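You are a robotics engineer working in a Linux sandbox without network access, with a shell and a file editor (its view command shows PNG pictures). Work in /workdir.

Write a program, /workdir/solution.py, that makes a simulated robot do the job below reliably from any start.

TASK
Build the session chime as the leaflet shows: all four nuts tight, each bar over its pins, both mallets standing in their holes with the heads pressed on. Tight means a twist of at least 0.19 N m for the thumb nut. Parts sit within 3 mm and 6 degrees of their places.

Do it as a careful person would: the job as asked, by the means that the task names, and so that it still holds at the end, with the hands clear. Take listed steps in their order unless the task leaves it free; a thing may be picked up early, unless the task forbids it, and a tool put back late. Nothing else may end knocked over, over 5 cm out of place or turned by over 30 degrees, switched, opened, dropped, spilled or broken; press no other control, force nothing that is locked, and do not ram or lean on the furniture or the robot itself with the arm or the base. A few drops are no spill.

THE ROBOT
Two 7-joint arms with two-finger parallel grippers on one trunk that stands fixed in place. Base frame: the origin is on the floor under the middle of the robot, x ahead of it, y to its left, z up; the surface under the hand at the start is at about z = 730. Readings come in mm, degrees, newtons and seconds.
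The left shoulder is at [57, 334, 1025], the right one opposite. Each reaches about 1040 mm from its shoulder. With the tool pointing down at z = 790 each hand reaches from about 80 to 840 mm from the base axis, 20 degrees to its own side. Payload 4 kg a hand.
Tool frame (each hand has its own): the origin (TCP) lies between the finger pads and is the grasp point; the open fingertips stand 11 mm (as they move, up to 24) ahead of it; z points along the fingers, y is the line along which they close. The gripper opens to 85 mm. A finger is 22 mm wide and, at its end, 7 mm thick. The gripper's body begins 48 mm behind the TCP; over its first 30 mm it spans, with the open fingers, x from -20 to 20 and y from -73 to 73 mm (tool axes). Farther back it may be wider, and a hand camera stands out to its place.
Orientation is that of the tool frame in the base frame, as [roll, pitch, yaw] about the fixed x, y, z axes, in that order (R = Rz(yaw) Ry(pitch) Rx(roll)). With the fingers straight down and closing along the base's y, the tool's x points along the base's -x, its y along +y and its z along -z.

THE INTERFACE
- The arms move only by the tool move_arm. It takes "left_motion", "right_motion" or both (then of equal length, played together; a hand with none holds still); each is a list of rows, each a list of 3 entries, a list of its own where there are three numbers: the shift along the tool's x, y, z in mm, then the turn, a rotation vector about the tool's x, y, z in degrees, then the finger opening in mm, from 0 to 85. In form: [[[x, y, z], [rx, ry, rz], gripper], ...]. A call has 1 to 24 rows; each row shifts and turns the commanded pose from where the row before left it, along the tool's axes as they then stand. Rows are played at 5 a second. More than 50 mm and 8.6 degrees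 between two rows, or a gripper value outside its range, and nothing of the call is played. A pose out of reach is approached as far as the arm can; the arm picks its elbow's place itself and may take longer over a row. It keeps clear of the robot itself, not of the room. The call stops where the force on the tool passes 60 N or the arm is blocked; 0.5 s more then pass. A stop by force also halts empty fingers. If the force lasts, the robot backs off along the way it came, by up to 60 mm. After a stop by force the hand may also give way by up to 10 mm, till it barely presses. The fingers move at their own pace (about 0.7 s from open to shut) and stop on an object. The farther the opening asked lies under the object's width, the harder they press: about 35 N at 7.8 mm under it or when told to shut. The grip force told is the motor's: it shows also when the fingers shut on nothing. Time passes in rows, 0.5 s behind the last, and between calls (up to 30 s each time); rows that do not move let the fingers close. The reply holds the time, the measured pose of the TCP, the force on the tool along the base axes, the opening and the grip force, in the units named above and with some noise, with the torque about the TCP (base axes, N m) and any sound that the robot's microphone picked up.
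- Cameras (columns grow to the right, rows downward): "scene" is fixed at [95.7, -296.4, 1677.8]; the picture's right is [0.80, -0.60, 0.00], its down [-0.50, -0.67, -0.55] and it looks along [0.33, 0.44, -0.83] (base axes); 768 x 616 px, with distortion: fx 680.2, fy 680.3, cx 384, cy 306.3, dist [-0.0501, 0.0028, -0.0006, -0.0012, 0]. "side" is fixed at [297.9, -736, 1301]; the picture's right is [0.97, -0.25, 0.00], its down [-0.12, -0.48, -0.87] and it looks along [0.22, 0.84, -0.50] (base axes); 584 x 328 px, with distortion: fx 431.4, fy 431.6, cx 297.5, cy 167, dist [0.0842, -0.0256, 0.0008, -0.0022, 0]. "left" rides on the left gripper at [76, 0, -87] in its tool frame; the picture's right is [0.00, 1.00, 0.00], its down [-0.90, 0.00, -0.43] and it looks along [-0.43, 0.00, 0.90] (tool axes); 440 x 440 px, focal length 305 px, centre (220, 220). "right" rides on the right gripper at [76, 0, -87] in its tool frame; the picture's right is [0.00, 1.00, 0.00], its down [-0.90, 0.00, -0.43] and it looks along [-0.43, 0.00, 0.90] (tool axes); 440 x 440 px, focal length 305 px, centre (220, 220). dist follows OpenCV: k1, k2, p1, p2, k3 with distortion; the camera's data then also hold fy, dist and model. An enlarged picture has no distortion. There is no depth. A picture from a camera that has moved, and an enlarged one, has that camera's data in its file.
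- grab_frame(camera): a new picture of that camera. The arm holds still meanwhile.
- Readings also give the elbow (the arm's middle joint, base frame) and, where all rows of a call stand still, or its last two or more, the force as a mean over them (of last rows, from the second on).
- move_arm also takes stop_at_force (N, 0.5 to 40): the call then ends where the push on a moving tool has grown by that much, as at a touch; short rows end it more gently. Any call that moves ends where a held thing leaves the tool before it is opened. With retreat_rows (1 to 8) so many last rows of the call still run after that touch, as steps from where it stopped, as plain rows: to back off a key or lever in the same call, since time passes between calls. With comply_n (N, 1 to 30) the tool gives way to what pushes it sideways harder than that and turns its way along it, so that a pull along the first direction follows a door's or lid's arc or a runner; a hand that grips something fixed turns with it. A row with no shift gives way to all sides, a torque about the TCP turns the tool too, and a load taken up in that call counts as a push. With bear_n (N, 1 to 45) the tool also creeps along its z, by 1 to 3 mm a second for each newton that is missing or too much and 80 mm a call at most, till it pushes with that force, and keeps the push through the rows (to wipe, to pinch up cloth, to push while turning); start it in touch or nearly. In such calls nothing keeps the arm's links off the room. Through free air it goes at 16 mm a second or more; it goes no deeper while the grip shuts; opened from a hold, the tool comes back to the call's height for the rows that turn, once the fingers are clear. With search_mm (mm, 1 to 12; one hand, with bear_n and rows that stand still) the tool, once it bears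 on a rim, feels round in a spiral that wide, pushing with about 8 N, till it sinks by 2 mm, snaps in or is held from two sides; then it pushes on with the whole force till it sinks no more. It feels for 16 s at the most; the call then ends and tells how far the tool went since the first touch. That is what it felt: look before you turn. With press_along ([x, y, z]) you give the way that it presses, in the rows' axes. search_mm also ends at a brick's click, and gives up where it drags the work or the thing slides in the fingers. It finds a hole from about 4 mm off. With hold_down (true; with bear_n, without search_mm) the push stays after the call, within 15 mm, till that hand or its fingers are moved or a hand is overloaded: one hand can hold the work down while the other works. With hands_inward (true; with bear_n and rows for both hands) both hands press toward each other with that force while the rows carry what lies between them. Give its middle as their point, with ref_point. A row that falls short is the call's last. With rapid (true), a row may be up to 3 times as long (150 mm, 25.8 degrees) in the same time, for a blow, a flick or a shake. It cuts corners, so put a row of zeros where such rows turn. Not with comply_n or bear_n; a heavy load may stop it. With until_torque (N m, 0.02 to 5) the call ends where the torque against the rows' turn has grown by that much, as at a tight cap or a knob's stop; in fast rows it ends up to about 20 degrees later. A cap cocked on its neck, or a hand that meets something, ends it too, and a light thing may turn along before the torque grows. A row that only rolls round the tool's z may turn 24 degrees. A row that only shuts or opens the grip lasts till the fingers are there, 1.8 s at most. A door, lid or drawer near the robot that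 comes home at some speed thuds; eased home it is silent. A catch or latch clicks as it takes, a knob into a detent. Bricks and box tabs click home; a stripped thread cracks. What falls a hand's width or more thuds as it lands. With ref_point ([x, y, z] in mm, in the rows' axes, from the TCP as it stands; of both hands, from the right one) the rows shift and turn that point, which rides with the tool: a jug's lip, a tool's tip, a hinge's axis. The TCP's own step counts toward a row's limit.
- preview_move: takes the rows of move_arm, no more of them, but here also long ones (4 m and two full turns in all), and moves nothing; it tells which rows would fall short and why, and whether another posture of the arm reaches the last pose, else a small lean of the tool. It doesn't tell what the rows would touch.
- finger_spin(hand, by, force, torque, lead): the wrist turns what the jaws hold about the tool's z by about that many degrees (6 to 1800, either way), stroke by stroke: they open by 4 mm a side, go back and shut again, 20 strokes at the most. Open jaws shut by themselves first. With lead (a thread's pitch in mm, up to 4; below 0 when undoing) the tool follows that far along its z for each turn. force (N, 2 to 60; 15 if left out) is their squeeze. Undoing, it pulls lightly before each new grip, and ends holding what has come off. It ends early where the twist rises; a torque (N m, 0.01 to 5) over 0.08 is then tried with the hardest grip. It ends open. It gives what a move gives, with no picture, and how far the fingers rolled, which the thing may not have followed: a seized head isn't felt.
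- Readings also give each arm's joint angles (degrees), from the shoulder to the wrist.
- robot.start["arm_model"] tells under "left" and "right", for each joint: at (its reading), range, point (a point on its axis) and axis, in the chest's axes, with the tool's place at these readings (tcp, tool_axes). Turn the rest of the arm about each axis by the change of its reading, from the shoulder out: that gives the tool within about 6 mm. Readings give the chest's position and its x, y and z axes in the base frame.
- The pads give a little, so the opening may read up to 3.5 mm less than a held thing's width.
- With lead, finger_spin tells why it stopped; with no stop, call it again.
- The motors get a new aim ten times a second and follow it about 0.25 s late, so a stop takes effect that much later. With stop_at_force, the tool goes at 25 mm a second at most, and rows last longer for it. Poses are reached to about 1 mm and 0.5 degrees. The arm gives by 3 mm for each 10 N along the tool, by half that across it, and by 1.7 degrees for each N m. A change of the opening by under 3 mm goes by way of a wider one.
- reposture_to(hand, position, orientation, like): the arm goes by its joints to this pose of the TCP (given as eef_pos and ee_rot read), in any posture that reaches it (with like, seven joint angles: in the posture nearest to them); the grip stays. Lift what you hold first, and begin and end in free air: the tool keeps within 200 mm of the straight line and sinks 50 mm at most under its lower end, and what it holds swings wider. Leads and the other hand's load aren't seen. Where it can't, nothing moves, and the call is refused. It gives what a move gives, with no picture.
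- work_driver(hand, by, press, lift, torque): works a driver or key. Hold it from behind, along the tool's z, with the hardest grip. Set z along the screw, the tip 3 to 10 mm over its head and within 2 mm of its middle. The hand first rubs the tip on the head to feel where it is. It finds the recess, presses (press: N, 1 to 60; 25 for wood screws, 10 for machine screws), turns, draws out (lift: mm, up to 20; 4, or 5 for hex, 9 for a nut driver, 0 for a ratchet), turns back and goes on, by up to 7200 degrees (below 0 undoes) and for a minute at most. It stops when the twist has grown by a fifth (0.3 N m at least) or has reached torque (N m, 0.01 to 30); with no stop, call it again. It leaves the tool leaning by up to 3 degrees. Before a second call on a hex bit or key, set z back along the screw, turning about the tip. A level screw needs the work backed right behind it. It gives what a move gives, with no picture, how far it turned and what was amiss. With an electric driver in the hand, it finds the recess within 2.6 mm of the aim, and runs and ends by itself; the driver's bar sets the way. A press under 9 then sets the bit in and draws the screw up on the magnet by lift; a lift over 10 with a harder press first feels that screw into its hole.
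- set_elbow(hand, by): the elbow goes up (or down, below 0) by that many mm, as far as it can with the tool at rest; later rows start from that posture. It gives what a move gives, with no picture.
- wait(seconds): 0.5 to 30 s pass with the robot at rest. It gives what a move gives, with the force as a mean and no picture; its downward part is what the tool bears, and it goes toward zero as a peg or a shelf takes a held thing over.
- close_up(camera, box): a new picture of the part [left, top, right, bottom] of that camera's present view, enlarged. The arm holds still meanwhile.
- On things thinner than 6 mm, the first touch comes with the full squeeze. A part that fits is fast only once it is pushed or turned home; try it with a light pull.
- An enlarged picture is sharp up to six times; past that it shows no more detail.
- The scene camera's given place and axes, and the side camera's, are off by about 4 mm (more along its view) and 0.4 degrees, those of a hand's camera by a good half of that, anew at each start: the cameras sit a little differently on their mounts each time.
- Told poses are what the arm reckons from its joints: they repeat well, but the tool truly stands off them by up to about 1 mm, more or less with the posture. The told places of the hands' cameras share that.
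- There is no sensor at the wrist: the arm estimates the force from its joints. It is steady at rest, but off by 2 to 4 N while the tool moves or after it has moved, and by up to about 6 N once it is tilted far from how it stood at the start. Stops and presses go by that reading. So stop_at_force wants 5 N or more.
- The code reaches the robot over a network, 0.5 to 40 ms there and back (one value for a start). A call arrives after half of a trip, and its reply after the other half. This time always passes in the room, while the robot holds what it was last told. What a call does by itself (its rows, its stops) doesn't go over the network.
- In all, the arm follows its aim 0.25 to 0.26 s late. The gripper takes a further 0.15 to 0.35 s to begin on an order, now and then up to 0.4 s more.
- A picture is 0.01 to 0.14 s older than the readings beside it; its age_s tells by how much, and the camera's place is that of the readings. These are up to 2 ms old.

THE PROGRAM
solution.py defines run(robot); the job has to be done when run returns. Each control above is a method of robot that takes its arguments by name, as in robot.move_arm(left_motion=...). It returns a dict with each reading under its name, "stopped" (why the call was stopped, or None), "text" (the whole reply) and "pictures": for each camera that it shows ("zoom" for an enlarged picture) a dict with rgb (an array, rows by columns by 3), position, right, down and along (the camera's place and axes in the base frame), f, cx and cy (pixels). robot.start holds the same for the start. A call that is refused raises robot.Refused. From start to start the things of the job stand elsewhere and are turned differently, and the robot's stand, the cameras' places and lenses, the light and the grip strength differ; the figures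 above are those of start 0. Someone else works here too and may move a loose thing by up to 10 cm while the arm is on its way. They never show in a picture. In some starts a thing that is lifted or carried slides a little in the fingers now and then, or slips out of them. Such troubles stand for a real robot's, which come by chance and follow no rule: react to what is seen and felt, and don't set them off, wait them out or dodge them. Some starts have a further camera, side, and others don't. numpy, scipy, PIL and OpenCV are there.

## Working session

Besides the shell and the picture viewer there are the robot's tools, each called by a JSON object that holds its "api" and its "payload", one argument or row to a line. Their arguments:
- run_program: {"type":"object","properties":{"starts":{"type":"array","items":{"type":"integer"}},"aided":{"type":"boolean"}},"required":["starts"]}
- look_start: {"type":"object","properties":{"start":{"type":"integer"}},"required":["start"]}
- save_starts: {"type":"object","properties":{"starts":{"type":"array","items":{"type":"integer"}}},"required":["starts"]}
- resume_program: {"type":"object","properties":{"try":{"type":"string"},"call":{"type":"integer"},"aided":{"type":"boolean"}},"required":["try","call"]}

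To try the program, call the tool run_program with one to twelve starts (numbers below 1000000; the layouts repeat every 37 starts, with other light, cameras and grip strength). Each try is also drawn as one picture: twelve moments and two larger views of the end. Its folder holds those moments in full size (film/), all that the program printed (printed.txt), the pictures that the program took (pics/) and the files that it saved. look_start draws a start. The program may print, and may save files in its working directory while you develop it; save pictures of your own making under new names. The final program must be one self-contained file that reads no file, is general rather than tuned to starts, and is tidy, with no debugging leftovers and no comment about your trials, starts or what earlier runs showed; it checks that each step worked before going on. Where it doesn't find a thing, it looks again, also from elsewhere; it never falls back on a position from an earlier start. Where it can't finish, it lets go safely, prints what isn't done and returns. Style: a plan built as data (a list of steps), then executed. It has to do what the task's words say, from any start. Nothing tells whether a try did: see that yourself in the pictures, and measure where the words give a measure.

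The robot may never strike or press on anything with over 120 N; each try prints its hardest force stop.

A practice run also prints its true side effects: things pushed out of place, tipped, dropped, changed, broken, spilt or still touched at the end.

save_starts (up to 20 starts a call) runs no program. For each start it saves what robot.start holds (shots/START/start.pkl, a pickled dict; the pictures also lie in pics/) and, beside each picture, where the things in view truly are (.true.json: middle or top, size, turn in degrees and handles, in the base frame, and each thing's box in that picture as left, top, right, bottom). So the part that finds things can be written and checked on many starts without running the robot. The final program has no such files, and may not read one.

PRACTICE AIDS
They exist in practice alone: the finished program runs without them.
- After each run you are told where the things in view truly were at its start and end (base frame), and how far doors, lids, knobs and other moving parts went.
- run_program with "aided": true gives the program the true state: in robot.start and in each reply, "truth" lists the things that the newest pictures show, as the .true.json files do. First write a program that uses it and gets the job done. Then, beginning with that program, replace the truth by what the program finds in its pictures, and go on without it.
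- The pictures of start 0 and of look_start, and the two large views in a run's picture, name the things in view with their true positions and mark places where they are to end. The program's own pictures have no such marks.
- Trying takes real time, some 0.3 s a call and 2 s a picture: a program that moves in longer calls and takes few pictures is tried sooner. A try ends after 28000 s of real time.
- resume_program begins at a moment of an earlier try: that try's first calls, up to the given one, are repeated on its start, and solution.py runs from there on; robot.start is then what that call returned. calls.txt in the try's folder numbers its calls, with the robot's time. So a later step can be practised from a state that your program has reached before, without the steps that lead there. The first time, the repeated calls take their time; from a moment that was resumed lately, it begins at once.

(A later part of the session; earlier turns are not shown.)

```bash
cd /workdir; cat src/b_vision.py src/c_parts.py
```

```text
# ---------------------------------------------------------------- pictures

# Lightness, and two axes of hue that count more than it does.
CONTRASTS = np.float32([[0.333, 0.333, 0.333], [0.816, -0.816, 0], [0.471, 0.471, -0.943]])


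class View:
    """One picture of a hand's camera, with what is needed to measure in it."""

    def __init__(self, picture, arm):
        self.picture, self.rgb, self.arm = picture, picture["rgb"], arm
        self.f, self.centre = picture["f"], vec(picture["cx"], picture["cy"]) - 0.5
        self.tool = frame(arm.position, camera_frame(picture)[:3, :3] @ arm.told_mount[:3, :3].T)
        self.told, self.opening = self.tool @ arm.told_mount, arm.width
        self.tone = np.log(self.rgb.astype(np.float32) + 14)
        self.slopes = {}
        self.masks = {}

    @property
    def camera(self):
        return self.told @ self.arm.mount_error

    def project(self, points, camera=None):
        seen = apply(inv(self.camera if camera is None else camera), points)
        return self.centre + self.f * seen[..., :2] / np.maximum(seen[..., 2:], 5)

    def rays(self, pixels):
        flat_rays = (np.asarray(pixels, float) - self.centre) / self.f
        return np.concatenate([flat_rays, np.ones_like(flat_rays[..., :1])], -1) @ self.camera[:3, :3].T

    def on_level(self, pixels, z):
        rays, eye = self.rays(pixels), self.camera[:3, 3]
        return eye + rays * (z - eye[2]) / np.minimum(rays[..., 2:], -1e-3)

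    def scale(self, point):
        """Pixels to a millimetre at that point."""
        return self.f / max(apply(inv(self.camera), point)[2], 20)

    def clear(self):
        """Where the picture is not covered by the hand's own fingers."""
        if "hand" not in self.masks:
            mask = np.ones(self.rgb.shape[:2], np.uint8)
            for solid in finger_solids(self.opening):
                self.blank(mask, apply(self.tool, solid))
            mask[:2], mask[-2:], mask[:, :2], mask[:, -2:] = 0, 0, 0, 0
            self.masks["hand"] = mask
        return self.masks["hand"]

    def blank(self, mask, points):
        hull = cv2.convexHull(np.clip(self.project(points), -9000, 9000).astype(np.int32))
        cv2.fillConvexPoly(mask, hull, 0)

    def sees(self, pixels):
        return sample(self.clear(), pixels, cv2.INTER_NEAREST) > 0

    def edge_strength(self, pixels, normals, signs, blur):
        """How sharply the colour steps across each pixel along its normal.

        Where signs is 1, only a step to a lighter tone counts.
        """
        blur = round(blur, 1)
        if blur not in self.slopes:
            smooth = cv2.GaussianBlur(self.tone @ CONTRASTS.T, (0, 0), blur)
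            self.slopes[blur] = [cv2.Sobel(smooth, cv2.CV_32F, *order, scale=0.32 * np.hypot(blur, 0.9))
                                 for order in ((1, 0), (0, 1))]
        gx, gy = (sample(slope, pixels) for slope in self.slopes[blur])
        nx, ny = normals[..., :1], normals[..., 1:]
        across, along = gx * nx + gy * ny, gy * nx - gx * ny
        size = lambda g: np.sqrt(np.einsum("...k,...k->...", g, g))
        strength = np.maximum(size(across) - 0.7 * size(along), 0)
        return strength * ((signs == 0) | (across[..., 0] > 0))


def sample(image, pixels, way=cv2.INTER_LINEAR):
    pixels = np.asarray(pixels, np.float32)
    shape, count = pixels.shape[:-1], pixels.size // 2
    grid = np.zeros((count // 1024 + 1, 1024, 2), np.float32)
    grid.reshape(-1, 2)[:count] = pixels.reshape(-1, 2)
    values = cv2.remap(image, grid, None, way, borderMode=cv2.BORDER_CONSTANT)
    return values.reshape(-1, *image.shape[2:])[:count].reshape(shape + image.shape[2:])


def finger_solids(opening):
    """Convex pieces, a little oversize, that enclose the gripper as its camera sees it."""
    tip, half = fingertip(opening), opening / 2
    solids = [corners((-22, 22), (-45, 45), (-70, -44))]
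    for side in (-1, 1):
        y = lambda *values: [side * (half + v) for v in values]
        solids.append(corners((-12, 12), y(-1, 8), (tip + 1.5, tip - 40)))
        solids.append(corners((-9, 9), y(0, 16), (tip - 6, tip - 45)))
        solids.append(np.vstack([corners((-15, 15), y(0, 27), (tip - 37, tip - 58)),
                                 corners((-21, 21), (side * 8, side * 75), (-50, -70))]))
    return solids


# ---------------------------------------------------------------- edge models
# A model is a function of the eye's place in the part's frame. It returns the part's visible
# edges, one row for each sample: point, direction across the edge, sign and weight.

def edge_rows(points, across, sign, weight):
    rows = np.empty((len(points), 8))
    rows[:, :3], rows[:, 3:6], rows[:, 6], rows[:, 7] = points, across, sign, weight
    return rows


def line(a, b, sign=0, weight=1.0, gap=4.0):
    a, b = np.asarray(a, float), np.asarray(b, float)
    count = max(2, int(np.linalg.norm(b - a) / gap))
    return edge_rows(a + np.outer((np.arange(count) + 0.5) / count, b - a), unit(b - a), sign, weight)


def ring(x, y, z, radius, sign=0, weight=1.0, count=20):
    """A level circle; with sign 1 it is darker inside, with -1 lighter."""
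    t = (np.arange(count) + 0.5) * 2 * np.pi / count
    out = np.column_stack([np.cos(t), np.sin(t), 0 * t])
    return edge_rows(vec(x, y, z) + radius * out, np.cross(UP, out) * (sign or 1), abs(sign), weight)


def near_half(rows, eye):
    centre = rows[:, :3].mean(0)
    out = rows[:, :3] - centre
    return rows[((eye - rows[:, :3]) * out).sum(1) > 0.25 * np.linalg.norm(out[0]) * np.linalg.norm((eye - centre)[:2])]


def flanks(x, y, z0, z1, radius, eye, sign=0, weight=1.0, gap=2.0):
    """The two outline edges of an upright cylinder."""
    toward = (eye - (x, y, 0))[:2]
    distance = np.linalg.norm(toward)
    if distance < 3 * radius:
        return np.empty((0, 8))
    rows = []
    for side in (-1, 1):
        foot = vec(x, y, 0) + radius * direction(heading(toward) + side * np.degrees(np.arccos(radius / distance)))
        ends = (foot + z0 * UP, foot + z1 * UP)[::side]
        rows.append(line(*ends, sign, weight, gap))
    return np.vstack(rows)


def outline(x0, x1, y0, y1, z, sign=0, weight=1.0, gap=4.0):
    points = [(x0, y0, z), (x1, y0, z), (x1, y1, z), (x0, y1, z)]
    return np.vstack([line(points[i], points[(i + 1) % 4], sign, weight, gap / (1 + i % 2)) for i in range(4)])


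def skirt(x0, x1, y0, y1, z, eye, weight=0.5, gap=4.0):
    """The lower edges of those sides of a block that face the eye."""
    rows = outline(x0, x1, y0, y1, z, 0, weight, gap)
    out, sight = np.cross(rows[:, 3:6], UP), unit(eye - rows[:, :3])
    return rows[(out * sight).sum(1) > 0.12]


def lathed(drums, rings):
    """The model of a turned part. drums: radius, bottom, top and the weight of the flanks."""
    rings, (radii, bottoms, tops, _) = np.vstack(rings), np.array(drums, float).T

    def edges(eye):
        rows = np.vstack([rings] + [flanks(0, 0, low + 1, high - 1, radius, eye, 0, weight, max(1.5, (high - low) / 20))
                                    for radius, low, high, weight in drums])
        way = rows[:, None, :3] + unit(eye - rows[:, None, :3]) * vec(1.5, 3, 6, 9, 13, 18)[:, None]
        radius, z = np.hypot(way[..., :1], way[..., 1:2]), way[..., 2:]
        return rows[~((radius < radii - 0.2) & (z > bottoms) & (z < tops)).any((1, 2))]
    return edges


def turned(model, pose):
    """The model as seen from the frame in which it has that pose."""
    def edges(eye):
        rows = model(apply(inv(pose), eye)).copy()
        rows[:, :3], rows[:, 3:6] = apply(pose, rows[:, :3]), rows[:, 3:6] @ pose[:3, :3].T
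        return rows
    return edges


# ---------------------------------------------------------------- fitting

def nudged(pose, change):
    return pose @ frame(change[:3], rot(change[3:]))


def visible_edges(view, model, pose, hidden=()):
    """The model's samples in the picture: rows, pixels and the normals there."""
    rows = model(apply(inv(pose), view.camera[:3, 3]))
    points = apply(pose, rows[:, :3])
    pixels = view.project(points)
    tangents = unit(view.project(points + 0.2 * rows[:, 3:6] @ pose[:3, :3].T) - pixels)
    keep = view.sees(pixels) & (apply(inv(view.camera), points)[:, 2] > 20)
    if len(hidden) and keep.any():
        keep[keep] = ~shaded(points[keep], view.camera[:3, 3], hidden)
    return rows[keep], pixels[keep], np.column_stack([-tangents[keep, 1], tangents[keep, 0]])


def saturate(strength):
    return strength ** 2 / (strength ** 2 + 0.09 ** 2)


def pixel_motion(view, pose, points):
    """How the points' pixels move with each of the pose's six freedoms."""
    base = view.project(apply(pose, points))
    return np.stack([(view.project(apply(nudged(pose, 0.01 * e), points)) - base) / 0.01 for e in np.eye(6)], -1)


def sweep(views, model, pose, spans, step, hidden=()):
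    """The best pose on a grid of shifts and turns; spans gives the reach of each freedom."""
    size = np.abs(model(vec(0, 0, 1000))[:, :3]).max()
    steps = [step] * 3 + [np.degrees(step / size)] * 3
    grid = np.array(list(itertools.product(*[np.arange(-round(span / s), round(span / s) + 1) * s
                                             for span, s in zip(spans, steps)])))
    total = np.zeros(len(grid))
    for view in views:
        rows, pixels, normals = visible_edges(view, model, pose, hidden)
        if len(rows) < 4:
            continue
        some = slice(None, None, max(1, min(len(rows) * len(grid) // 400000, len(rows) // 45)))
        rows, pixels, normals = rows[some], pixels[some], normals[some]
        motion = np.float32(pixel_motion(view, pose, rows[:, :3]).reshape(-1, 6).T)
        blur = np.clip(0.45 * step * view.scale(pose[:3, 3]), 0.8, 4)
        for first in range(0, len(grid), 2000):
            moved = np.float32(pixels) + (np.float32(grid[first:first + 2000]) @ motion).reshape(-1, len(rows), 2)
            strength = view.edge_strength(moved, np.float32(normals), rows[:, 6], blur)
            total[first:first + 2000] += saturate(strength) @ rows[:, 7] * some.step
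    return nudged(pose, grid[np.argmax(total)])


def edge_offsets(view, rows, pixels, normals, reach):
    """How far along its normal the picture's edge lies from each sample, and how clear it is."""
    steps = np.arange(-np.ceil(2 * reach) - 1, np.ceil(2 * reach) + 2) / 2
    tangents = np.column_stack([normals[:, 1], -normals[:, 0]])
    spots = pixels[:, None] + steps[:, None] * normals[:, None]
    profile = sum(view.edge_strength(spots + k * tangents[:, None], normals[:, None], rows[:, 6:7], 0.9)
                  for k in (-1, 0, 1)) / 3
    left, middle, right = profile[:, :-2], profile[:, 1:-1], profile[:, 2:]
    merit = np.sqrt(middle) * (middle >= left) * (middle > right) * np.exp(-(steps[1:-1] / reach) ** 2)
    best = (np.arange(len(rows)), merit.argmax(1))
    bend = np.minimum(left[best] - 2 * middle[best] + right[best], -1e-9)
    offsets = steps[1:-1][best[1]] + np.clip(0.25 * (left[best] - right[best]) / bend, -0.3, 0.3)
    return offsets, saturate(middle[best]) * (merit[best] > 0)


def refine(views, model, pose, loose, reach=1.5, hidden=(), start=None):
    """Moves the pose, from the start if one is given, till the model's edges lie on those in the pictures.

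    loose tells how far each freedom may plausibly be off. Returns the pose and the share
    of the visible edges that were found where the model has them.
    """
    loose, share = np.maximum(np.asarray(loose, float), 1e-4), 0.0
    lead = np.eye(4) if start is None else inv(pose) @ start
    change = np.r_[lead[:3, 3], rotvec(lead[:3, :3])]
    for width in reach * vec(1, 1, 0.6, 0.4, 0.3, 0.3):
        H, g = np.diag(loose ** -2), -change * loose ** -2
        found = count = 0.0
        for view in views:
            now = nudged(pose, change)
            rows, pixels, normals = visible_edges(view, model, now, hidden)
            if len(rows) < 4:
                continue
            span = max(1.6, width * view.scale(now[:3, 3]))
            offsets, clarity = edge_offsets(view, rows, pixels, normals, span)
            J = np.einsum("nak,na->nk", pixel_motion(view, now, rows[:, :3]), normals)
            weights = rows[:, 7] * clarity / (1 + (offsets / (0.5 * span)) ** 2)
            H, g = H + (J.T * weights) @ J, g + (J.T * weights) @ offsets
            found += (rows[:, 7] * clarity * (np.abs(offsets) < 0.7 * span)).sum()
            count += rows[:, 7].sum()
        change += np.linalg.solve(H, g)
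        share = found / max(count, 25)
    return nudged(pose, change), share


def fit(views, model, pose, spans, step, loose, hidden=()):
    return refine(views, model, pose, loose, 1.5 * step, hidden, sweep(views, model, pose, spans, step, hidden))


# ---------------------------------------------------------------- the kit
# Each part's frame lies in the middle of its top face, x along its length.

TABLE, RACK_HEIGHT, STAND_HEIGHT, STICK_FOOT = 730.0, 14.0, 31.0, 6.0
BOX_HEIGHT, STUD_HEIGHT, HOLE_DEPTH = 36.0, 20.0, 24.0
STUDS = [(x, side * y) for side in (1, -1) for x, y in ((-164.3, 43.4), (127.2, 27.8))]
MALLET_HOLES = [(168.4, 30.0), (168.4, -30.0)]
RAIL_HEIGHT, RAIL_HOLE, FELT, PIN_PITCH, PIN_HEIGHT = 12.0, 146.0, 1.5, 36.0, 15.0
BAR_HEIGHT, BAR_HOLE = 6.0, 0.2765
NUT_HEIGHT, HEAD_HEIGHT, STICK_LENGTH, TENON = 15.0, 22.0, 147.0, 12.0
LEAFLET_WIDTH, LEAFLET_HEIGHT, LEAFLET_LEAN = 420.6, 300.0, 30.0
PAD_OPENING = 40.0


def stud_edges(x, y, eye, lowest=2.0):
    return np.vstack([ring(x, y, STUD_HEIGHT, 2.0, count=14), flanks(x, y, lowest, STUD_HEIGHT - 2, 3.05, eye)])


def box_edges(eye):
    rim = outline(-186.2, 186.2, -61.7, 61.7, -0.5, weight=0.6)
    far = (np.cross(rim[:, 3:6], UP) * (eye - rim[:, :3])).sum(1) < 0
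    rim[~far, 7] = 0.15
    rows = [rim, outline(-144.2, 106.9, -15.9, 15.9, 0, weight=0.1),
            skirt(-186.2, 186.2, -61.7, 61.7, 0.5 - BOX_HEIGHT, eye, 0.15)]
    rows += [ring(x, y, 0, 6.7, 1, count=28) for x, y in MALLET_HOLES]
    return np.vstack(rows + [stud_edges(x, y, eye) for x, y in STUDS])


def rail_edges(eye):
    rows = [outline(-160, 160, -9.9, 9.9, 0, weight=0.7), outline(-124, 124, -5, 5, FELT, 1),
            skirt(-160, 160, -9.9, 9.9, -RAIL_HEIGHT, eye, 0.3)]
    rows += [ring(x, 0, 0, 3.4, 1) for x in (-RAIL_HOLE, RAIL_HOLE)]
    for x in PIN_PITCH * np.arange(-3, 4):
        rows += [ring(x, 0, PIN_HEIGHT + 0.3, 1.2, weight=0.6, count=10), flanks(x, 0, 3, 11, 2.5, eye),
                 near_half(ring(x, 0, FELT, 2.5, count=12), eye)]
    return np.vstack(rows)


def bar_edges(length):
    def edges(eye):
        x = length / 2
        return np.vstack([outline(-x, x, -11, 11, 0), skirt(-x, x, -11, 11, -BAR_HEIGHT, eye, 0.3)]
                         + [ring(side * BAR_HOLE * length, 0, 0, 3.25, 1) for side in (-1, 1)])
    return edges


nut_edges = lathed([(12.5, -10, 0, 0.5), (7.25, -NUT_HEIGHT, -9, 0.5)],
                   [ring(0, 0, 0, 11.8, count=36), ring(0, 0, 0, 3.3, 1, 1.5), ring(0, 0, -10, 12.5, 0, 0.6, 36),
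                    ring(0, 0, -NUT_HEIGHT, 7.25, count=24), ring(0, 0, -NUT_HEIGHT, 4.1, 0, 0.7)])
head_edges = lathed([(11.8, -17, 0, 0), (13.3, -13, -5, 0.6), (9, -HEAD_HEIGHT, 0, 0)],
                    [ring(0, 0, 0, 11.8, count=36), ring(0, 0, -15.3, 12.85, 0, 0.6, 36),
                     ring(0, 0, -HEAD_HEIGHT, 9, count=36), ring(0, 0, -HEAD_HEIGHT, 3.3, 1)])
stick_edges = lathed([(3, -TENON, -2, 1), (4.45, -74.4, -TENON, 1), (5.45, -STICK_LENGTH, -74.4, 1)],
                     [ring(0, 0, 0, 2.0, count=14), ring(0, 0, -TENON, 4.45, weight=0.5),
                      ring(0, 0, -74.4, 5.45, count=24), ring(0, 0, -STICK_LENGTH, 5.0, count=24)])


def leaflet_edges(eye):
    """The leaflet's frame lies in the middle of its lower edge; it leans toward x."""
    side, top = vec(0, LEAFLET_WIDTH / 2, 0), rot((0, LEAFLET_LEAN, 0)) @ UP * 0.8 * LEAFLET_HEIGHT
    return np.vstack([line(-side, side), line(-side, top - side), line(side, top + side)])


def pad_edges(eye):
    """The light side faces of the finger pads, in the tool's frame, at PAD_OPENING."""
    rows = []
    for side in (-1, 1):
        rows += [line((11, side * y, -13), (11, side * y, 18), gap=1.5) for y in (21.68, 26.64)]
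        rows += [line((11, side * 22, z), (11, side * 26.3, z), gap=0.6) for z in (-14.15, 19.7)]
    return np.vstack(rows)


# Colours are lightness, redness and yellowness as seen against the table's. A colour test
# gives about 1 for the part and 0 for the table.

def coloured(*colour):
    size = lambda c: np.linalg.norm(c * vec(0.12, 1, 1), axis=-1)
    return lambda seen: 1 - size(seen - vec(*colour)) / size(vec(*colour))


def walnut(seen):
    tint = cv2.GaussianBlur(seen, (0, 0), 2) @ vec(0, 1.5, -1)
    return np.minimum(tint / 0.13, 3 - tint / 0.13) * (seen[..., 1] > -0.06)


def black(seen):
    return seen[..., 0] / -1.1


def felt_on_wood(seen):
    dark_line = cv2.morphologyEx(seen[..., 0], cv2.MORPH_BLACKHAT, np.ones((11, 11), np.uint8))
    return np.minimum(dark_line / 0.8, cv2.dilate(seen[..., 2], np.ones((7, 7), np.uint8)) / 0.14)


def paper(seen):
    return np.maximum(coloured(0.2, -0.1, -0.22)(seen), (0.3 * seen[..., 0] - seen[..., 2]) / 0.25)


def brass(seen):
    return np.maximum(coloured(0.2, 0.07, 0.57)(seen), seen[..., 0] / 0.6)


class Kind:
    """A sort of part: its looks, its bulk and how it is gripped.

    The pads centre on the waist and the fingertips reach to the depth; both count from the top.
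    The mouths are the points underneath that have to meet their pins or holes.
    """

    def __init__(self, name, edges, size, colour, waist=0.0, depth=0.0, grip=None, holes=0.0, upper=()):
        self.name, self.edges, self.colour, self.waist, self.depth = name, edges, colour, waist, depth
        self.length, self.width, self.height = size
        self.grip = grip or self.width
        self.round = self.length == self.width
        x, y = self.length / 2, self.width / 2
        self.solid = np.vstack([block((-x, x), (-y, y), (-self.height, 0)), *upper])
        self.corners = block_corners(self.solid[:1])[0]
        self.mouths = corners((-holes, holes), (0,), (-self.height,))
        band = min(waist, depth - waist)
        self.band, self.flanks = 2 * band, corners((0,), (-self.grip / 2, self.grip / 2), np.linspace(-band, band, 25) - waist)


BAR_COLOURS = {"red": (-0.28, 0.81, 0.32), "orange": (-0.2, 0.51, 1.03), "yellow": (0.08, 0.04, 0.94),
               "green": (-0.46, -0.86, 0.06), "blue": (-0.26, -0.49, -1.07), "purple": (-0.09, 0.28, -0.66),
               "pink": (0.24, 0.39, -0.19)}
BARS = [Kind(f"{name} bar", bar_edges(150 - 7 * i), (150 - 7 * i, 22, BAR_HEIGHT), coloured(*colour), 3, 6,
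             holes=BAR_HOLE * (150 - 7 * i))
        for i, (name, colour) in enumerate(BAR_COLOURS.items())]
BOX = Kind("box", box_edges, (372.4, 123.4, BOX_HEIGHT), walnut,
           upper=[block((x - 3, x + 3), (y - 3, y + 3), (0, STUD_HEIGHT)) for x, y in STUDS])
RAIL = Kind("rail", rail_edges, (320, 20, RAIL_HEIGHT), felt_on_wood, 4.75, 9.5, holes=RAIL_HOLE,
            upper=[block((x - 2.5, x + 2.5), (-2.5, 2.5), (0, PIN_HEIGHT)) for x in PIN_PITCH * np.arange(-3, 4)])
NUT = Kind("nut", nut_edges, (25, 25, NUT_HEIGHT), brass, 5, 11)
STICK = Kind("stick", stick_edges, (11, 11, STICK_LENGTH), black, 26, 44, 8.7)
HEAD = Kind("head", head_edges, (26.6, 26.6, HEAD_HEIGHT), coloured(0.3, -0.1, -0.24), 9, 18)
KIT = {RAIL: 2, NUT: 4, **dict.fromkeys(BARS, 1), STICK: 2, HEAD: 2}


class Part:
    def __init__(self, kind, pose):
        self.kind, self.pose = kind, pose

    @property
    def solid(self):
        return posed(self.pose, self.kind.solid)

    @property
    def middle(self):
        return apply(self.pose, (0, 0, -self.kind.height / 2))

    @property
    def floor(self):
        """The lowest that the fingertips may go beside it."""
        lowest = apply(self.pose, self.kind.corners)[:, 2].min()
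        return TABLE if lowest < TABLE + (RACK_HEIGHT + 3 if self.kind in BARS else 2) else lowest


# ---------------------------------------------------------------- the hand camera's mount

def traced(view, model, pose):
    """The model's edge points, with the pixels, normals and weights that the picture gives for them."""
    rows, pixels, normals = visible_edges(view, model, pose)
    span = max(1.6, 0.4 * view.scale(apply(pose, rows[:, :3].mean(0))))
    offsets, clarity = edge_offsets(view, rows, pixels, normals, span)
    weights = rows[:, 7] * clarity / (1 + (2 * offsets / span) ** 2)
    return rows[:, :3], pixels + offsets[:, None] * normals, normals, np.sqrt(weights)


def fit_mount(arm, pad_view, box_views, box):
    """Corrects the camera's mount by the pads and by pairs of a view and the box's pose in it.

    Returns the box's pose that agrees with them all.
    """
    pad_view.masks["hand"] = np.pad(np.ones((434, 434), np.uint8), 3)
    pads, _ = fit([pad_view], pad_edges, pad_view.tool, (5, 5, 5, 0, 0, 0), 0.5, (3, 3, 3, 0.3, 0.3, 0.3))
    sights = [(pad_view, traced(pad_view, pad_edges, pads))]
    sights += [(view, traced(view, box_edges, pose)) for view, pose in box_views]
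    # The unknowns: the mount, the box, and for each picture how far the arm stood off its reading.
    loose = np.array([[2.5] * 3 + [0.25] * 3, [20, 20, 1.5, 0.02, 0.02, 5], [0.1] * 3 + [0.01] * 3]
                     + [[0.3] * 3 + [0.05] * 3] * len(box_views))

    def misfit(unknowns):
        mount, shift, *wobbles = unknowns.reshape(-1, 6) * loose
        errors = [unknowns]
        for (view, (points, pixels, normals, weights)), wobble in zip(sights, wobbles):
            points = apply(view.tool if view is pad_view else nudged(box, shift), points)
            seen = view.project(points, nudged(view.told, mount + wobble))
            errors.append(weights * ((seen - pixels) * normals).sum(1))
        return np.concatenate(errors)

    mount, shift = (optimize.least_squares(misfit, np.zeros(loose.size), method="lm").x.reshape(-1, 6) * loose)[:2]
    arm.mount_error = nudged(np.eye(4), mount)
    return nudged(box, shift)


def supports(parts):
    """The rack under the bars and the stand round the sticks."""
    blocks = [NOTHING]
    for part in parts:
        if part.kind in BARS and part.pose[2, 3] > TABLE + RACK_HEIGHT:
            for x in BAR_HOLE * part.kind.length * vec(-1, 1):
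                blocks.append(posed(part.pose, block((x - 7, x + 7), (-44, 44), (-BAR_HEIGHT - RACK_HEIGHT, -BAR_HEIGHT))))
                blocks.append(posed(part.pose, block((x - 2.5, x + 2.5), (-2.5, 2.5), (-BAR_HEIGHT, 3))))
    sticks = [part.pose[:3, 3] for part in parts if part.kind is STICK]
    for a, b in zip(sticks, sticks[::-1]):
        blocks.append(posed(flat(*a[:2], TABLE, heading(b - a)), block((-27, 27), (-26, 26), (0, STAND_HEIGHT))))
    return np.vstack(blocks)
```

```bash
cd /workdir; cat src/d_find.py src/e_plan.py
```

```text
# ---------------------------------------------------------------- finding things

WORK_AREA = (180, 1100, -620, 700)
CELL = 2.0
OPPONENT = np.array([[1 / 3, 1 / 3, 1 / 3], [1, -1, 0], [0.5, 0.5, -1]], np.float32)


def table_tone(view):
    points = corners(np.arange(220, 950, 8), np.arange(-520, 520, 8), (TABLE,))
    pixels = view.project(points)
    tones = sample(view.tone, pixels)[view.sees(pixels)]
    return np.median(tones if len(tones) > 50 else view.tone.reshape(-1, 3), axis=0)


class Chart:
    """A top view of one level, fused from several pictures."""

    def __init__(self, views, area, level):
        x, y = np.meshgrid(np.arange(*area[:2], CELL), np.arange(*area[2:], CELL))
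        self.points, self.origin = np.dstack([x, y, 0 * x + level]), vec(area[0], area[2])
        layers = []
        for view in views:
            pixels = view.project(self.points)
            colour = (sample(view.tone, pixels) - table_tone(view)) @ OPPONENT.T
            layers.append(np.where(view.sees(pixels)[..., None], colour, np.inf).astype(np.float32))
        layers = np.array(layers)
        layers.sort(axis=0)
        count = np.isfinite(layers).sum(0)
        middle = [np.take_along_axis(layers, np.maximum(count - k, 0)[None] // 2, 0)[0] for k in (0, 1)]
        self.seen = count[..., 0] > 0
        self.colour = cv2.GaussianBlur(np.where(count > 0, (middle[0] + middle[1]) / 2, 0), (0, 0), 0.7)
        light, red, yellow = np.moveaxis(self.colour, -1, 0)
        busy = cv2.blur(np.abs(light - cv2.blur(light, (7, 7))), (5, 5))
        self.odd = (np.hypot(1.5 * red, yellow - 0.14 * light) > 0.17) | (light < -0.95) | (busy > 0.09)

    def bare_round(self, point, radius):
        """The share of bare table on a circle."""
        circle = apply(frame(point), ring(0, 0, 0, radius)[:, :3])
        return sample(np.float32(self.seen & ~self.odd), (circle[:, :2] - self.origin) / CELL).mean()

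    def cover(self, mask, points, margin=0.0):
        """Marks the cells within the margin of the points' outline."""
        hull = cv2.convexHull(np.round((points[:, :2] - self.origin) / CELL).astype(np.int32))
        cv2.fillConvexPoly(mask, hull, 1)
        cv2.polylines(mask, [hull], True, 1, max(1, int(2 * margin / CELL)))

    def patches(self, test, length, width, yaws, sides, count):
        """Where an oblong that passes the colour test stands out against its sides: pairs of contrast and pose."""
        like, reach = np.float32(np.clip(test(self.colour), 0, 1)), np.hypot(length, width) // (2 * CELL) + 1
        x, y = np.meshgrid(*[np.arange(-reach, reach + 1) * CELL] * 2)
        best, turn = np.zeros(like.shape, np.float32), np.zeros(like.shape)
        for yaw in yaws:
            c, s, _ = direction(yaw)
            inside = np.float32((abs(c * x + s * y) < length / 2) & (abs(c * y - s * x) < width / 2))
            mean = cv2.filter2D(like, -1, inside / inside.sum(), borderType=cv2.BORDER_CONSTANT)
            beside = [np.roll(mean, np.round(-1.25 * width / CELL * direction(yaw + side)[:2]).astype(int), (1, 0))
                      for side in sides]
            contrast = mean - np.max(beside, axis=0)
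            turn[contrast > best] = yaw
            best = np.maximum(best, contrast)
        places = []
        while len(places) < count and best.max() > 0.04:
            cell = np.unravel_index(best.argmax(), best.shape)
            places.append((float(best[cell]), flat(*self.points[cell], turn[cell])))
            offset = np.abs(apply(inv(places[-1][1]), self.points))
            best[(offset[..., 0] < max(0.6 * length, 20)) & (offset[..., 1] < max(0.6 * width, 20))] = 0
        return places

    def proposals(self, kind, count):
        if kind.round:
            return self.patches(kind.colour, 0.8 * kind.width, 0.8 * kind.width, [0], range(0, 360, 45), count)
        length, width, step = {RAIL: (248, 9, 2), BOX: (372, 123, 5)}.get(kind, (kind.length, kind.width, 7.5))
        return self.patches(kind.colour, length, width, np.arange(0, 180, step), (-90, 90), count)


def views_of(views, point, count=4):
    """The pictures that show the point largest."""
    showing = [view for view in views if view.sees(view.project(point[None]))[0]]
    return sorted(showing, key=lambda view: -view.scale(point))[:count]


def match(views, part, reach, step=1.0, hidden=()):
    """Fits a part whose height and tilt are known, within reach of its pose."""
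    kind, standing = part.kind, part.kind.round and abs(part.pose[2, 2]) > 0.97
    level = flat(*part.middle, heading(part.pose[:, 0]))
    attitude = inv(level) @ part.pose
    turn = 0 if standing else min(np.degrees(2 * reach / max(kind.length, kind.height)), 15)
    level, share = fit(views, turned(kind.edges, attitude), level, (reach, reach, 0, 0, 0, turn), step,
                       (reach, reach, 0.25, 0, 0, turn), hidden)
    return level @ attitude, share


def resting_heights(kind):
    """The heights at which the top of such a part may be found."""
    raised = [STICK_FOOT] if kind is STICK else [0, RACK_HEIGHT] if kind in BARS else [0]
    return [TABLE + kind.height + height for height in raised]


def find_box(views):
    """The box's pose; which end is which is left open."""
    fits = []
    for _, place in Chart(views, WORK_AREA, TABLE + BOX_HEIGHT).proposals(BOX, 2):
        for flip in (0, 180):
            near = views_of(views, place[:3, 3], 5)
            pose = sweep(near, box_edges, place @ flat(0, 0, 0, flip), (60, 28, 0, 0, 0, 8), 4)
            fits.append(match(near, Part(BOX, pose), 8, 2))
    return max(fits, key=lambda fit: fit[1], default=(None, 0))


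def find_parts(views, area, wanted, taken):
    """Looks for as many parts of each kind as are wanted, except inside the blocks that are taken."""
    low = Chart(views, area, TABLE + 15)
    sightings = []
    for kind, count in wanted.items():
        chart = Chart(views, area, TABLE + STAND_HEIGHT + 4) if kind is STICK else low
        for contrast, place in chart.proposals(kind, count + (1 if kind in BARS else 12 if kind is STICK else 6)):
            near = views_of(views, place[:3, 3])
            stand = posed(flat(*place[:2, 3], TABLE), block((-20, 20), (-20, 20), (0, STAND_HEIGHT * (kind is STICK))))
            reach, step = (12, 2) if kind is RAIL else (6, 1.5)
            fits = [match(near, Part(kind, flat(*place[:2, 3], top, heading(place[:, 0]))), reach, step, stand)
                    for top in resting_heights(kind)]
            pose, share = max(fits, key=lambda fit: fit[1])
            alone = 0.6 + 0.4 * low.bare_round(pose[:3, 3], 29) if kind in (NUT, HEAD) else 1
            sightings.append((share * alone * contrast ** 0.3, Part(kind, pose)))
    parts = []
    for merit, part in sorted(sightings, key=lambda sighting: -sighting[0]):
        others = np.vstack([taken] + [other.solid for other in parts])
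        missing = wanted[part.kind] - sum(other.kind is part.kind for other in parts)
        if merit > 0.3 and missing and gap(posed(part.pose, block((-4, 4), (-4, 4), (-20, 20))), others) > 0:
            parts.append(part)
            part.merit = merit  # dev
    find_parts.all = sightings  # dev
    return parts, low


def glimpses(views, area, kind, known):
    """Places, the likeliest first, where a part may lie that is none of the known ones."""
    places = []
    for level in TABLE + vec(8, 24, 42, 58):
        chart = Chart(views, area, level)
        places += chart.proposals(kind, 8 if kind.round else 3)
        if kind is STICK:
            places += chart.patches(black, 70, 10, np.arange(0, 180, 10), (-90, 90), 4)
    alike = [part.middle for part in known if part.kind is kind]
    chosen = []
    for contrast, place in sorted(places, key=lambda pair: -pair[0]):
        if all(np.linalg.norm((place[:3, 3] - other)[:2]) > 18 for other in alike):
            alike.append(place[:3, 3])
            chosen.append(place)
            log("glimpse %.2f" % contrast, show(place))  # dev
    return chosen


def attitudes(kind):
    """The ways in which a fallen part may lie, as poses round the middle of what was glimpsed; and the spans to search."""
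    middle = frame((0, 0, kind.height * (0.75 if kind is STICK else 0.5)))
    if kind is STICK:
        turns, spans = [(0, yaw) for yaw in (0,)] + [(tilt, yaw) for tilt in (60, 75, 90) for yaw in (0, 180)], (14, 6, 14, 0, 7, 7)
        return [flat(0, 0, 0, yaw) @ frame(R=rot((0, tilt, 0))) @ middle for tilt, yaw in turns], spans
    if kind.round:
        turns = [(0, 0), (180, 0)] + [(tilt, yaw) for tilt in (40, 90) for yaw in range(0, 360, 15)]
        return [flat(0, 0, 0, yaw) @ frame(R=rot((0, tilt, 0))) @ middle for tilt, yaw in turns], (8, 8, 12, 0, 0, 0)
    pitches, rolls = ((0, -7, 7), (0, -35, 35, -90, 90)) if kind is RAIL else ((0, -14, 14, -28, 28), (0, -35, 35, 90))
    spans = (18, 6, 12, 0, 3.5, 2) if kind is RAIL else (12, 6, 12, 0, 7, 5)
    return [frame(R=rot((0, pitch, 0)) @ rot((roll, 0, 0))) @ middle for pitch in pitches for roll in rolls], spans


def locate(views, kind, place, hidden):
    """The pose of a part that lies any way up near the place, and the share of its edges found."""
    (poses, spans), fits = attitudes(kind), []
    for attitude in poses:
        model = turned(kind.edges, attitude)
        step = 2 if kind.round and kind is not STICK else 3
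        level = sweep(views, model, place, spans, step, hidden)
        level, share = refine(views, model, level, (5, 5, 5, 15, 15, 15), 1.5 * step, hidden)
        fits.append((level @ attitude, share))
    best = sorted(fits, key=lambda fit: -fit[1])[:3]
    return max((refine(views, kind.edges, pose, (2, 2, 2, 5, 5, 0 if kind.round else 2), 1.5, hidden) for pose, _ in best),
               key=lambda fit: fit[1])


def find_leaflet(views, chart):
    half, fits = LEAFLET_WIDTH / 2, []
    for _, place in chart.patches(paper, LEAFLET_WIDTH, 40, range(81, 100, 3), [90], 7):
        guess = flat(*apply(place, (0, 20, 0))[:2], TABLE + 4, heading(place[:, 0]) - 90)
        pose = sweep(views, leaflet_edges, guess, (25, 35, 0, 0, 0, 3), 3)
        fits.append(refine(views, leaflet_edges, pose, (5, 5, 1, 0, 0, 2), 4))
    pose, share = max(fits, key=lambda fit: fit[1], default=(None, 0))
    if share < 0.5:
        return NOTHING
    board = block((0, 5), (-half, half), (0, LEAFLET_HEIGHT))
    foot = block((0, 200), (-half, half), (-4, 6))
    return np.vstack([posed(pose @ frame(R=rot((0, LEAFLET_LEAN, 0))), board), posed(pose, foot)])


def find_clutter(views, chart, known):
    """Blocks round whatever is neither table nor known, and the points of bare table."""
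    odd = chart.odd & chart.seen
    explained = np.zeros(odd.shape, np.uint8)
    for points in block_corners(known):
        tall = points[:, 2].max() > TABLE + 200
        seen = [view.on_level(view.project(points), chart.points[0, 0, 2]) for view in views] if tall else []
        for outline_points in [points] + [np.clip(shadow, -3000, 3000) for shadow in seen]:
            chart.cover(explained, outline_points, 16)
    clutter = ndimage.binary_closing(odd, np.ones((3, 3))) & (explained == 0) & (chart.points[..., 0] > 290)
    clutter = ndimage.binary_opening(clutter, np.ones((8, 8)))
    labels, count = ndimage.label(clutter)
    large = np.bincount(labels.ravel()) * CELL ** 2 > 110 ** 2
    blocks, tile = [NOTHING], 16
    for i, k in itertools.product(range(0, odd.shape[0], tile), range(0, odd.shape[1], tile)):
        here = labels[i:i + tile, k:k + tile]
        if here.any():
            points = chart.points[i:i + tile, k:k + tile][here > 0]
            low, high = points.min(0) - 3, points.max(0) + 3
            blocks.append(block((low[0], high[0]), (low[1], high[1]), (TABLE, TABLE + (330 if large[here.max()] else 105))))
    free = chart.seen & ~ndimage.binary_opening(odd & (explained == 0), np.ones((5, 5)))
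    return np.vstack(blocks), chart.points[ndimage.distance_transform_edt(np.pad(free, 1))[1:-1, 1:-1] * CELL > 45]


# ---------------------------------------------------------------- grips

TABLE_TOP = block((150, 1300), (-1000, 1000), (TABLE - 40, TABLE))
TILTS = (5, 9, 13, 17, 22, 28, 34, 40, 46, 52)
TWIST_LIMIT, LIFT, LOOK_OVER = 140.0, 30.0, 60.0


@functools.lru_cache(None)
def hand_solid(opening):
    """The fingertips (the first two blocks), and a little oversize the gripper, camera and wrist."""
    tip, half, knuckle = fingertip(opening), opening / 2, 67 + 0.11 * opening
    fingers = [block(xs, side * (half + vec(0, thickness)), tip - vec(*zs))
               for xs, thickness, zs in (((-11, 11), 7, (0, 9)), ((-11, 11), 14, (9, 38)), ((-16, 16), 33, (35, 56)))
               for side in (-1, 1)]
    return np.vstack(fingers + [block((-23, 23), (-knuckle, knuckle), (-84, min(tip - 54, -42))),
                                block((-66, 50), (-54, 54), (-190, -76)), block((45, 106), (-28, 28), (-125, -62)),
                                block((40, 112), (-50, 50), (-200, -100)), block((-54, 54), (-54, 54), (-365, -190))])


def backed(tool, distance):
    return tool @ frame((0, 0, -distance))


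class Grip:
    """A way to take hold of a part: held is the part's pose in the tool's frame once it is gripped."""

    def __init__(self, arm, part, R, offset):
        kind, self.arm, self.part = part.kind, arm, part
        jaws = R[:, 1] @ part.pose[:3, :3]
        turn = wrap(heading(jaws) - 90, 180)
        self.skew, self.roll = 0.0 if kind.round else abs(turn), math.degrees(math.asin(abs(jaws[2])))
        spare = 18 if kind.round else 9 if self.skew < 1 else 16
        self.opening = round((kind.grip + 14 * math.sin(math.radians(self.skew))) / math.cos(math.radians(self.skew)) + spare)
        # Closing turns a part that lies askew till it is flat against the pads.
        grasped = part.pose @ flat(offset, 0, 0, turn)
        tip, asides = fingertip(kind.grip), vec(0, -3, 3, -6, 6, -8, 8)
        places = apply(grasped, (0, 0, -kind.waist)) + (kind.depth - kind.waist - tip) * R[:, 2] + np.outer(asides, R[:, 0])
        lowest = places[:, 2] + (block_corners(hand_solid(kind.grip)[:2]) @ R[2]).min()
        places += np.outer(np.maximum(part.floor + 1.2 + 0.08 * self.roll - lowest, 0) / R[2, 2], R[:, 2])
        flanks = (apply(grasped, kind.flanks) - places[:, None]) @ R
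        covered = (np.abs(flanks[..., 0]) < 11) & (flanks[..., 2] < tip + 0.01)
        bites = covered.reshape(len(places), 2, -1).mean(2).min(1) * kind.band
        best = np.argmax(np.minimum(bites, 8) - 0.15 * np.abs(asides))
        self.bite, self.tool = bites[best], frame(places[best], R)
        self.held = inv(self.tool) @ grasped @ frame((-offset, 0, 0))
        self.relative = inv(part.pose) @ self.tool

    def cost(self):
        """What speaks against the grip, apart from its tilt and its surroundings."""
        lifted, looking = shifted(self.tool, LIFT * UP), backed(self.tool, self.part.kind.depth + LOOK_OVER)
        if self.bite < 2.8 or not within_range(self.arm, self.tool, lifted, looking):
            return np.inf
        return 1.5 * self.roll + 0.4 * self.skew + 3 * max(0, 5 - self.bite) + posture_cost(self.arm, self.tool)


def posture_cost(arm, tool):
    posture = arm.posture(tool)
    return (0.12 * max(0, abs(posture.twist) - 45) + 0.25 * max(0, posture.stretch - ARM_SPAN + 25)
            + 0.03 * max(0, -arm.side * tool[1, 3]))


def within_range(arm, *tools):
    return all(arm.reaches(tool) for tool in tools) and abs(arm.twist(tools[0])) < TWIST_LIMIT


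def approaches(arm, part):
    """The tool's rotations and offsets along the part that are worth trying, each with a first cost."""
    kind, azimuth = part.kind, arm.azimuth(part.middle)
    line = part.pose[:3, 2 if kind.round else 0]
    ways = [azimuth + aside for aside in range(0, 360, 20)]
    if abs(line[2]) < 0.97:
        ways += [heading(line), heading(-line)]
    level_jaws = [tool_rotation(toward, lean(toward, tilt)) for toward in ways for tilt in TILTS]
    rotations = []
    for z in [-UP] + [R[:, 2] for R in level_jaws]:
        y = unit(np.cross(z, unit(line * (0, 0, 1)) if abs(line[2]) > 0.997 else line))
        rotations += [np.column_stack([np.cross(y, z) * side, y * side, z]) for side in (-1, 1) if y.any()]
    if abs(line[2]) > 0.997:
        rotations += [tool_rotation(azimuth + yaw) for yaw in range(-135, 136, 15)]
    if kind in BARS and part.floor == TABLE and part.pose[2, 3] < TABLE + BAR_HEIGHT + 3:
        rotations += [R for R in level_jaws if abs(R[:, 1] @ line) < 0.78]
    offsets = (0,) if kind.round else (0, -35, 35, -70, 70) if kind is RAIL else (0, -12, 12, -28, 28)
    return [(0.5 * angle_between(R[:, 2], -UP) + 0.15 * abs(offset) * (1 if kind is RAIL else 2), R, offset)
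            for R in rotations if abs(R[:, 1] @ part.pose[:3, 2]) < 0.36
            for offset in offsets if arm.reaches(frame(apply(part.pose, (offset, 0, -kind.waist)), R), -25)]


def laying(kind, held, upright):
    """The tool's pose that puts the held part on the table, at the origin, upright or on its side; or None."""
    level = tool_rotation(0)
    axis = level @ held[:3, 2]
    top = axis if upright else unit(UP - axis * axis[2])
    if not top.any():
        return None
    turn = swing(top, UP)
    for slack in (0, 8, 16)[:1 if not kind.round else 3 if upright else 2]:
        tool = frame(R=rot(turn - unit(turn) * min(slack, np.linalg.norm(turn))) @ level)
        part = tool @ held
        tilt = math.hypot(*part[:2, 2])
        bottom = (min(part[2, 3], apply(part, (0, 0, -kind.height))[2]) - kind.width / 2 * tilt * (0.6 if upright else 1)
                  if kind.round else apply(part, kind.corners)[:, 2].min())
        hand = block_corners(posed(tool, hand_solid(kind.grip + 12)))[..., 2].min(1)
        floor = min(bottom, hand[:2].min())
        if bottom - floor < 5 and hand[2:].min() - floor > 3 and hand[4:].min() - floor > 8:
            return shifted(tool, vec(*-apply(part, (0, 0, -kind.height / 2))[:2], TABLE - floor))
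    return None


def room(tool, opening, obstacles, standoffs=(0, 25, 60)):
    """The hand's least distance from the obstacles on its way in along its axis."""
    hand = hand_solid(opening)
    return min(min(gap(posed(backed(tool, standoff), hand), obstacles, 10) for standoff in standoffs),
               gap(posed(tool, hand[4:]), TABLE_TOP, 10))


def cheapest(options, extra_cost):
    """The option with the least cost, and that cost. The extra part of it is worked out only as far as it can matter."""
    best, least = None, np.inf
    for cost, option in sorted(options, key=lambda pair: pair[0]):
        if cost >= least:
            break
        total = cost + extra_cost(option, least - cost)
        if total < least:
            best, least = option, total
    return best, least


def crowding(distance, least=0.3):
    return np.inf if distance < least else 1.5 * max(0, 8 - distance)


def placing(arm, kind, held, goal, rise, obstacles):
    """The best of the part's equivalent poses at the goal for this hold, and its cost."""
    options = []
    for turn in range(0, 360, 15 if kind.round else 180):
        pose = goal @ flat(0, 0, 0, turn)
        tool = pose @ inv(held)
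        if within_range(arm, tool, shifted(tool, rise * UP), backed(tool, kind.depth + LOOK_OVER)):
            options.append((posture_cost(arm, tool) + 0.01 * abs(arm.twist(tool)), pose))
    return cheapest(options, lambda pose, _: 0.5 * crowding(room(pose @ inv(held), kind.grip + 5, obstacles), -1))


def aimed(arm, point, distance, yaw, tilt):
    """The tool's pose that shows the point a little above the middle of the hand camera's picture."""
    R = tool_rotation(yaw, tilt)
    camera = frame(R=R) @ arm.told_mount
    return frame(point - distance * camera[:3, :3] @ unit(vec(0, -0.17, 1)) - camera[:3, 3], R)


def raised(arm, tool, height):
    """The pose at that height, moved toward the shoulder or away from it as far as the arm's range asks."""
    tool = frame((*tool[:2, 3], max(height, tool[2, 3])), tool[:3, :3])
    for _ in range(60):
        posture = arm.posture(tool)
        outward = -1 if posture.stretch > ARM_SPAN else int(posture.stretch < NEAREST or posture.rise > STEEPEST)
        if not outward:
            break
        tool = shifted(tool, 5 * outward * direction(arm.azimuth(apply(tool, (0, 0, -WRIST_TO_TCP)))))
    return tool


def safe_way(arm, goal, solid, obstacles):
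    """Goals that lead up, across and down to the goal, as low as clears the obstacles; and by how much."""
    start, best = arm.aim, (None, -np.inf)
    clearance = lambda poses, enough: min(gap(posed(pose, solid), obstacles, enough) for pose in poses)
    for rise in (0, 15, 30, 50, 75, 105, 140, 180, 230):
        height = max(start[2, 3], goal[2, 3]) + rise
        up, over = raised(arm, start, height), raised(arm, goal, height)
        ends = clearance(arm.path(start, up, 20) + arm.path(over, goal, 20), 6)
        middle = vec(470, np.clip((up[1, 3] + over[1, 3]) / 2, -250, 250), height)
        for turning in ([], [frame(middle, up[:3, :3]), frame(middle, over[:3, :3])]):
            goals = [up] + turning + [over]
            across = [up] + [pose for a, b in zip(goals, goals[1:]) for pose in arm.path(a, b, 20)]
            margin = min(clearance(across, 16), 16 + 4 * min(ends - 2, 0))
            if margin >= 16:
                return goals + [goal], margin
            if margin > best[1] + 1:
                best = goals + [goal], margin
    return best
```

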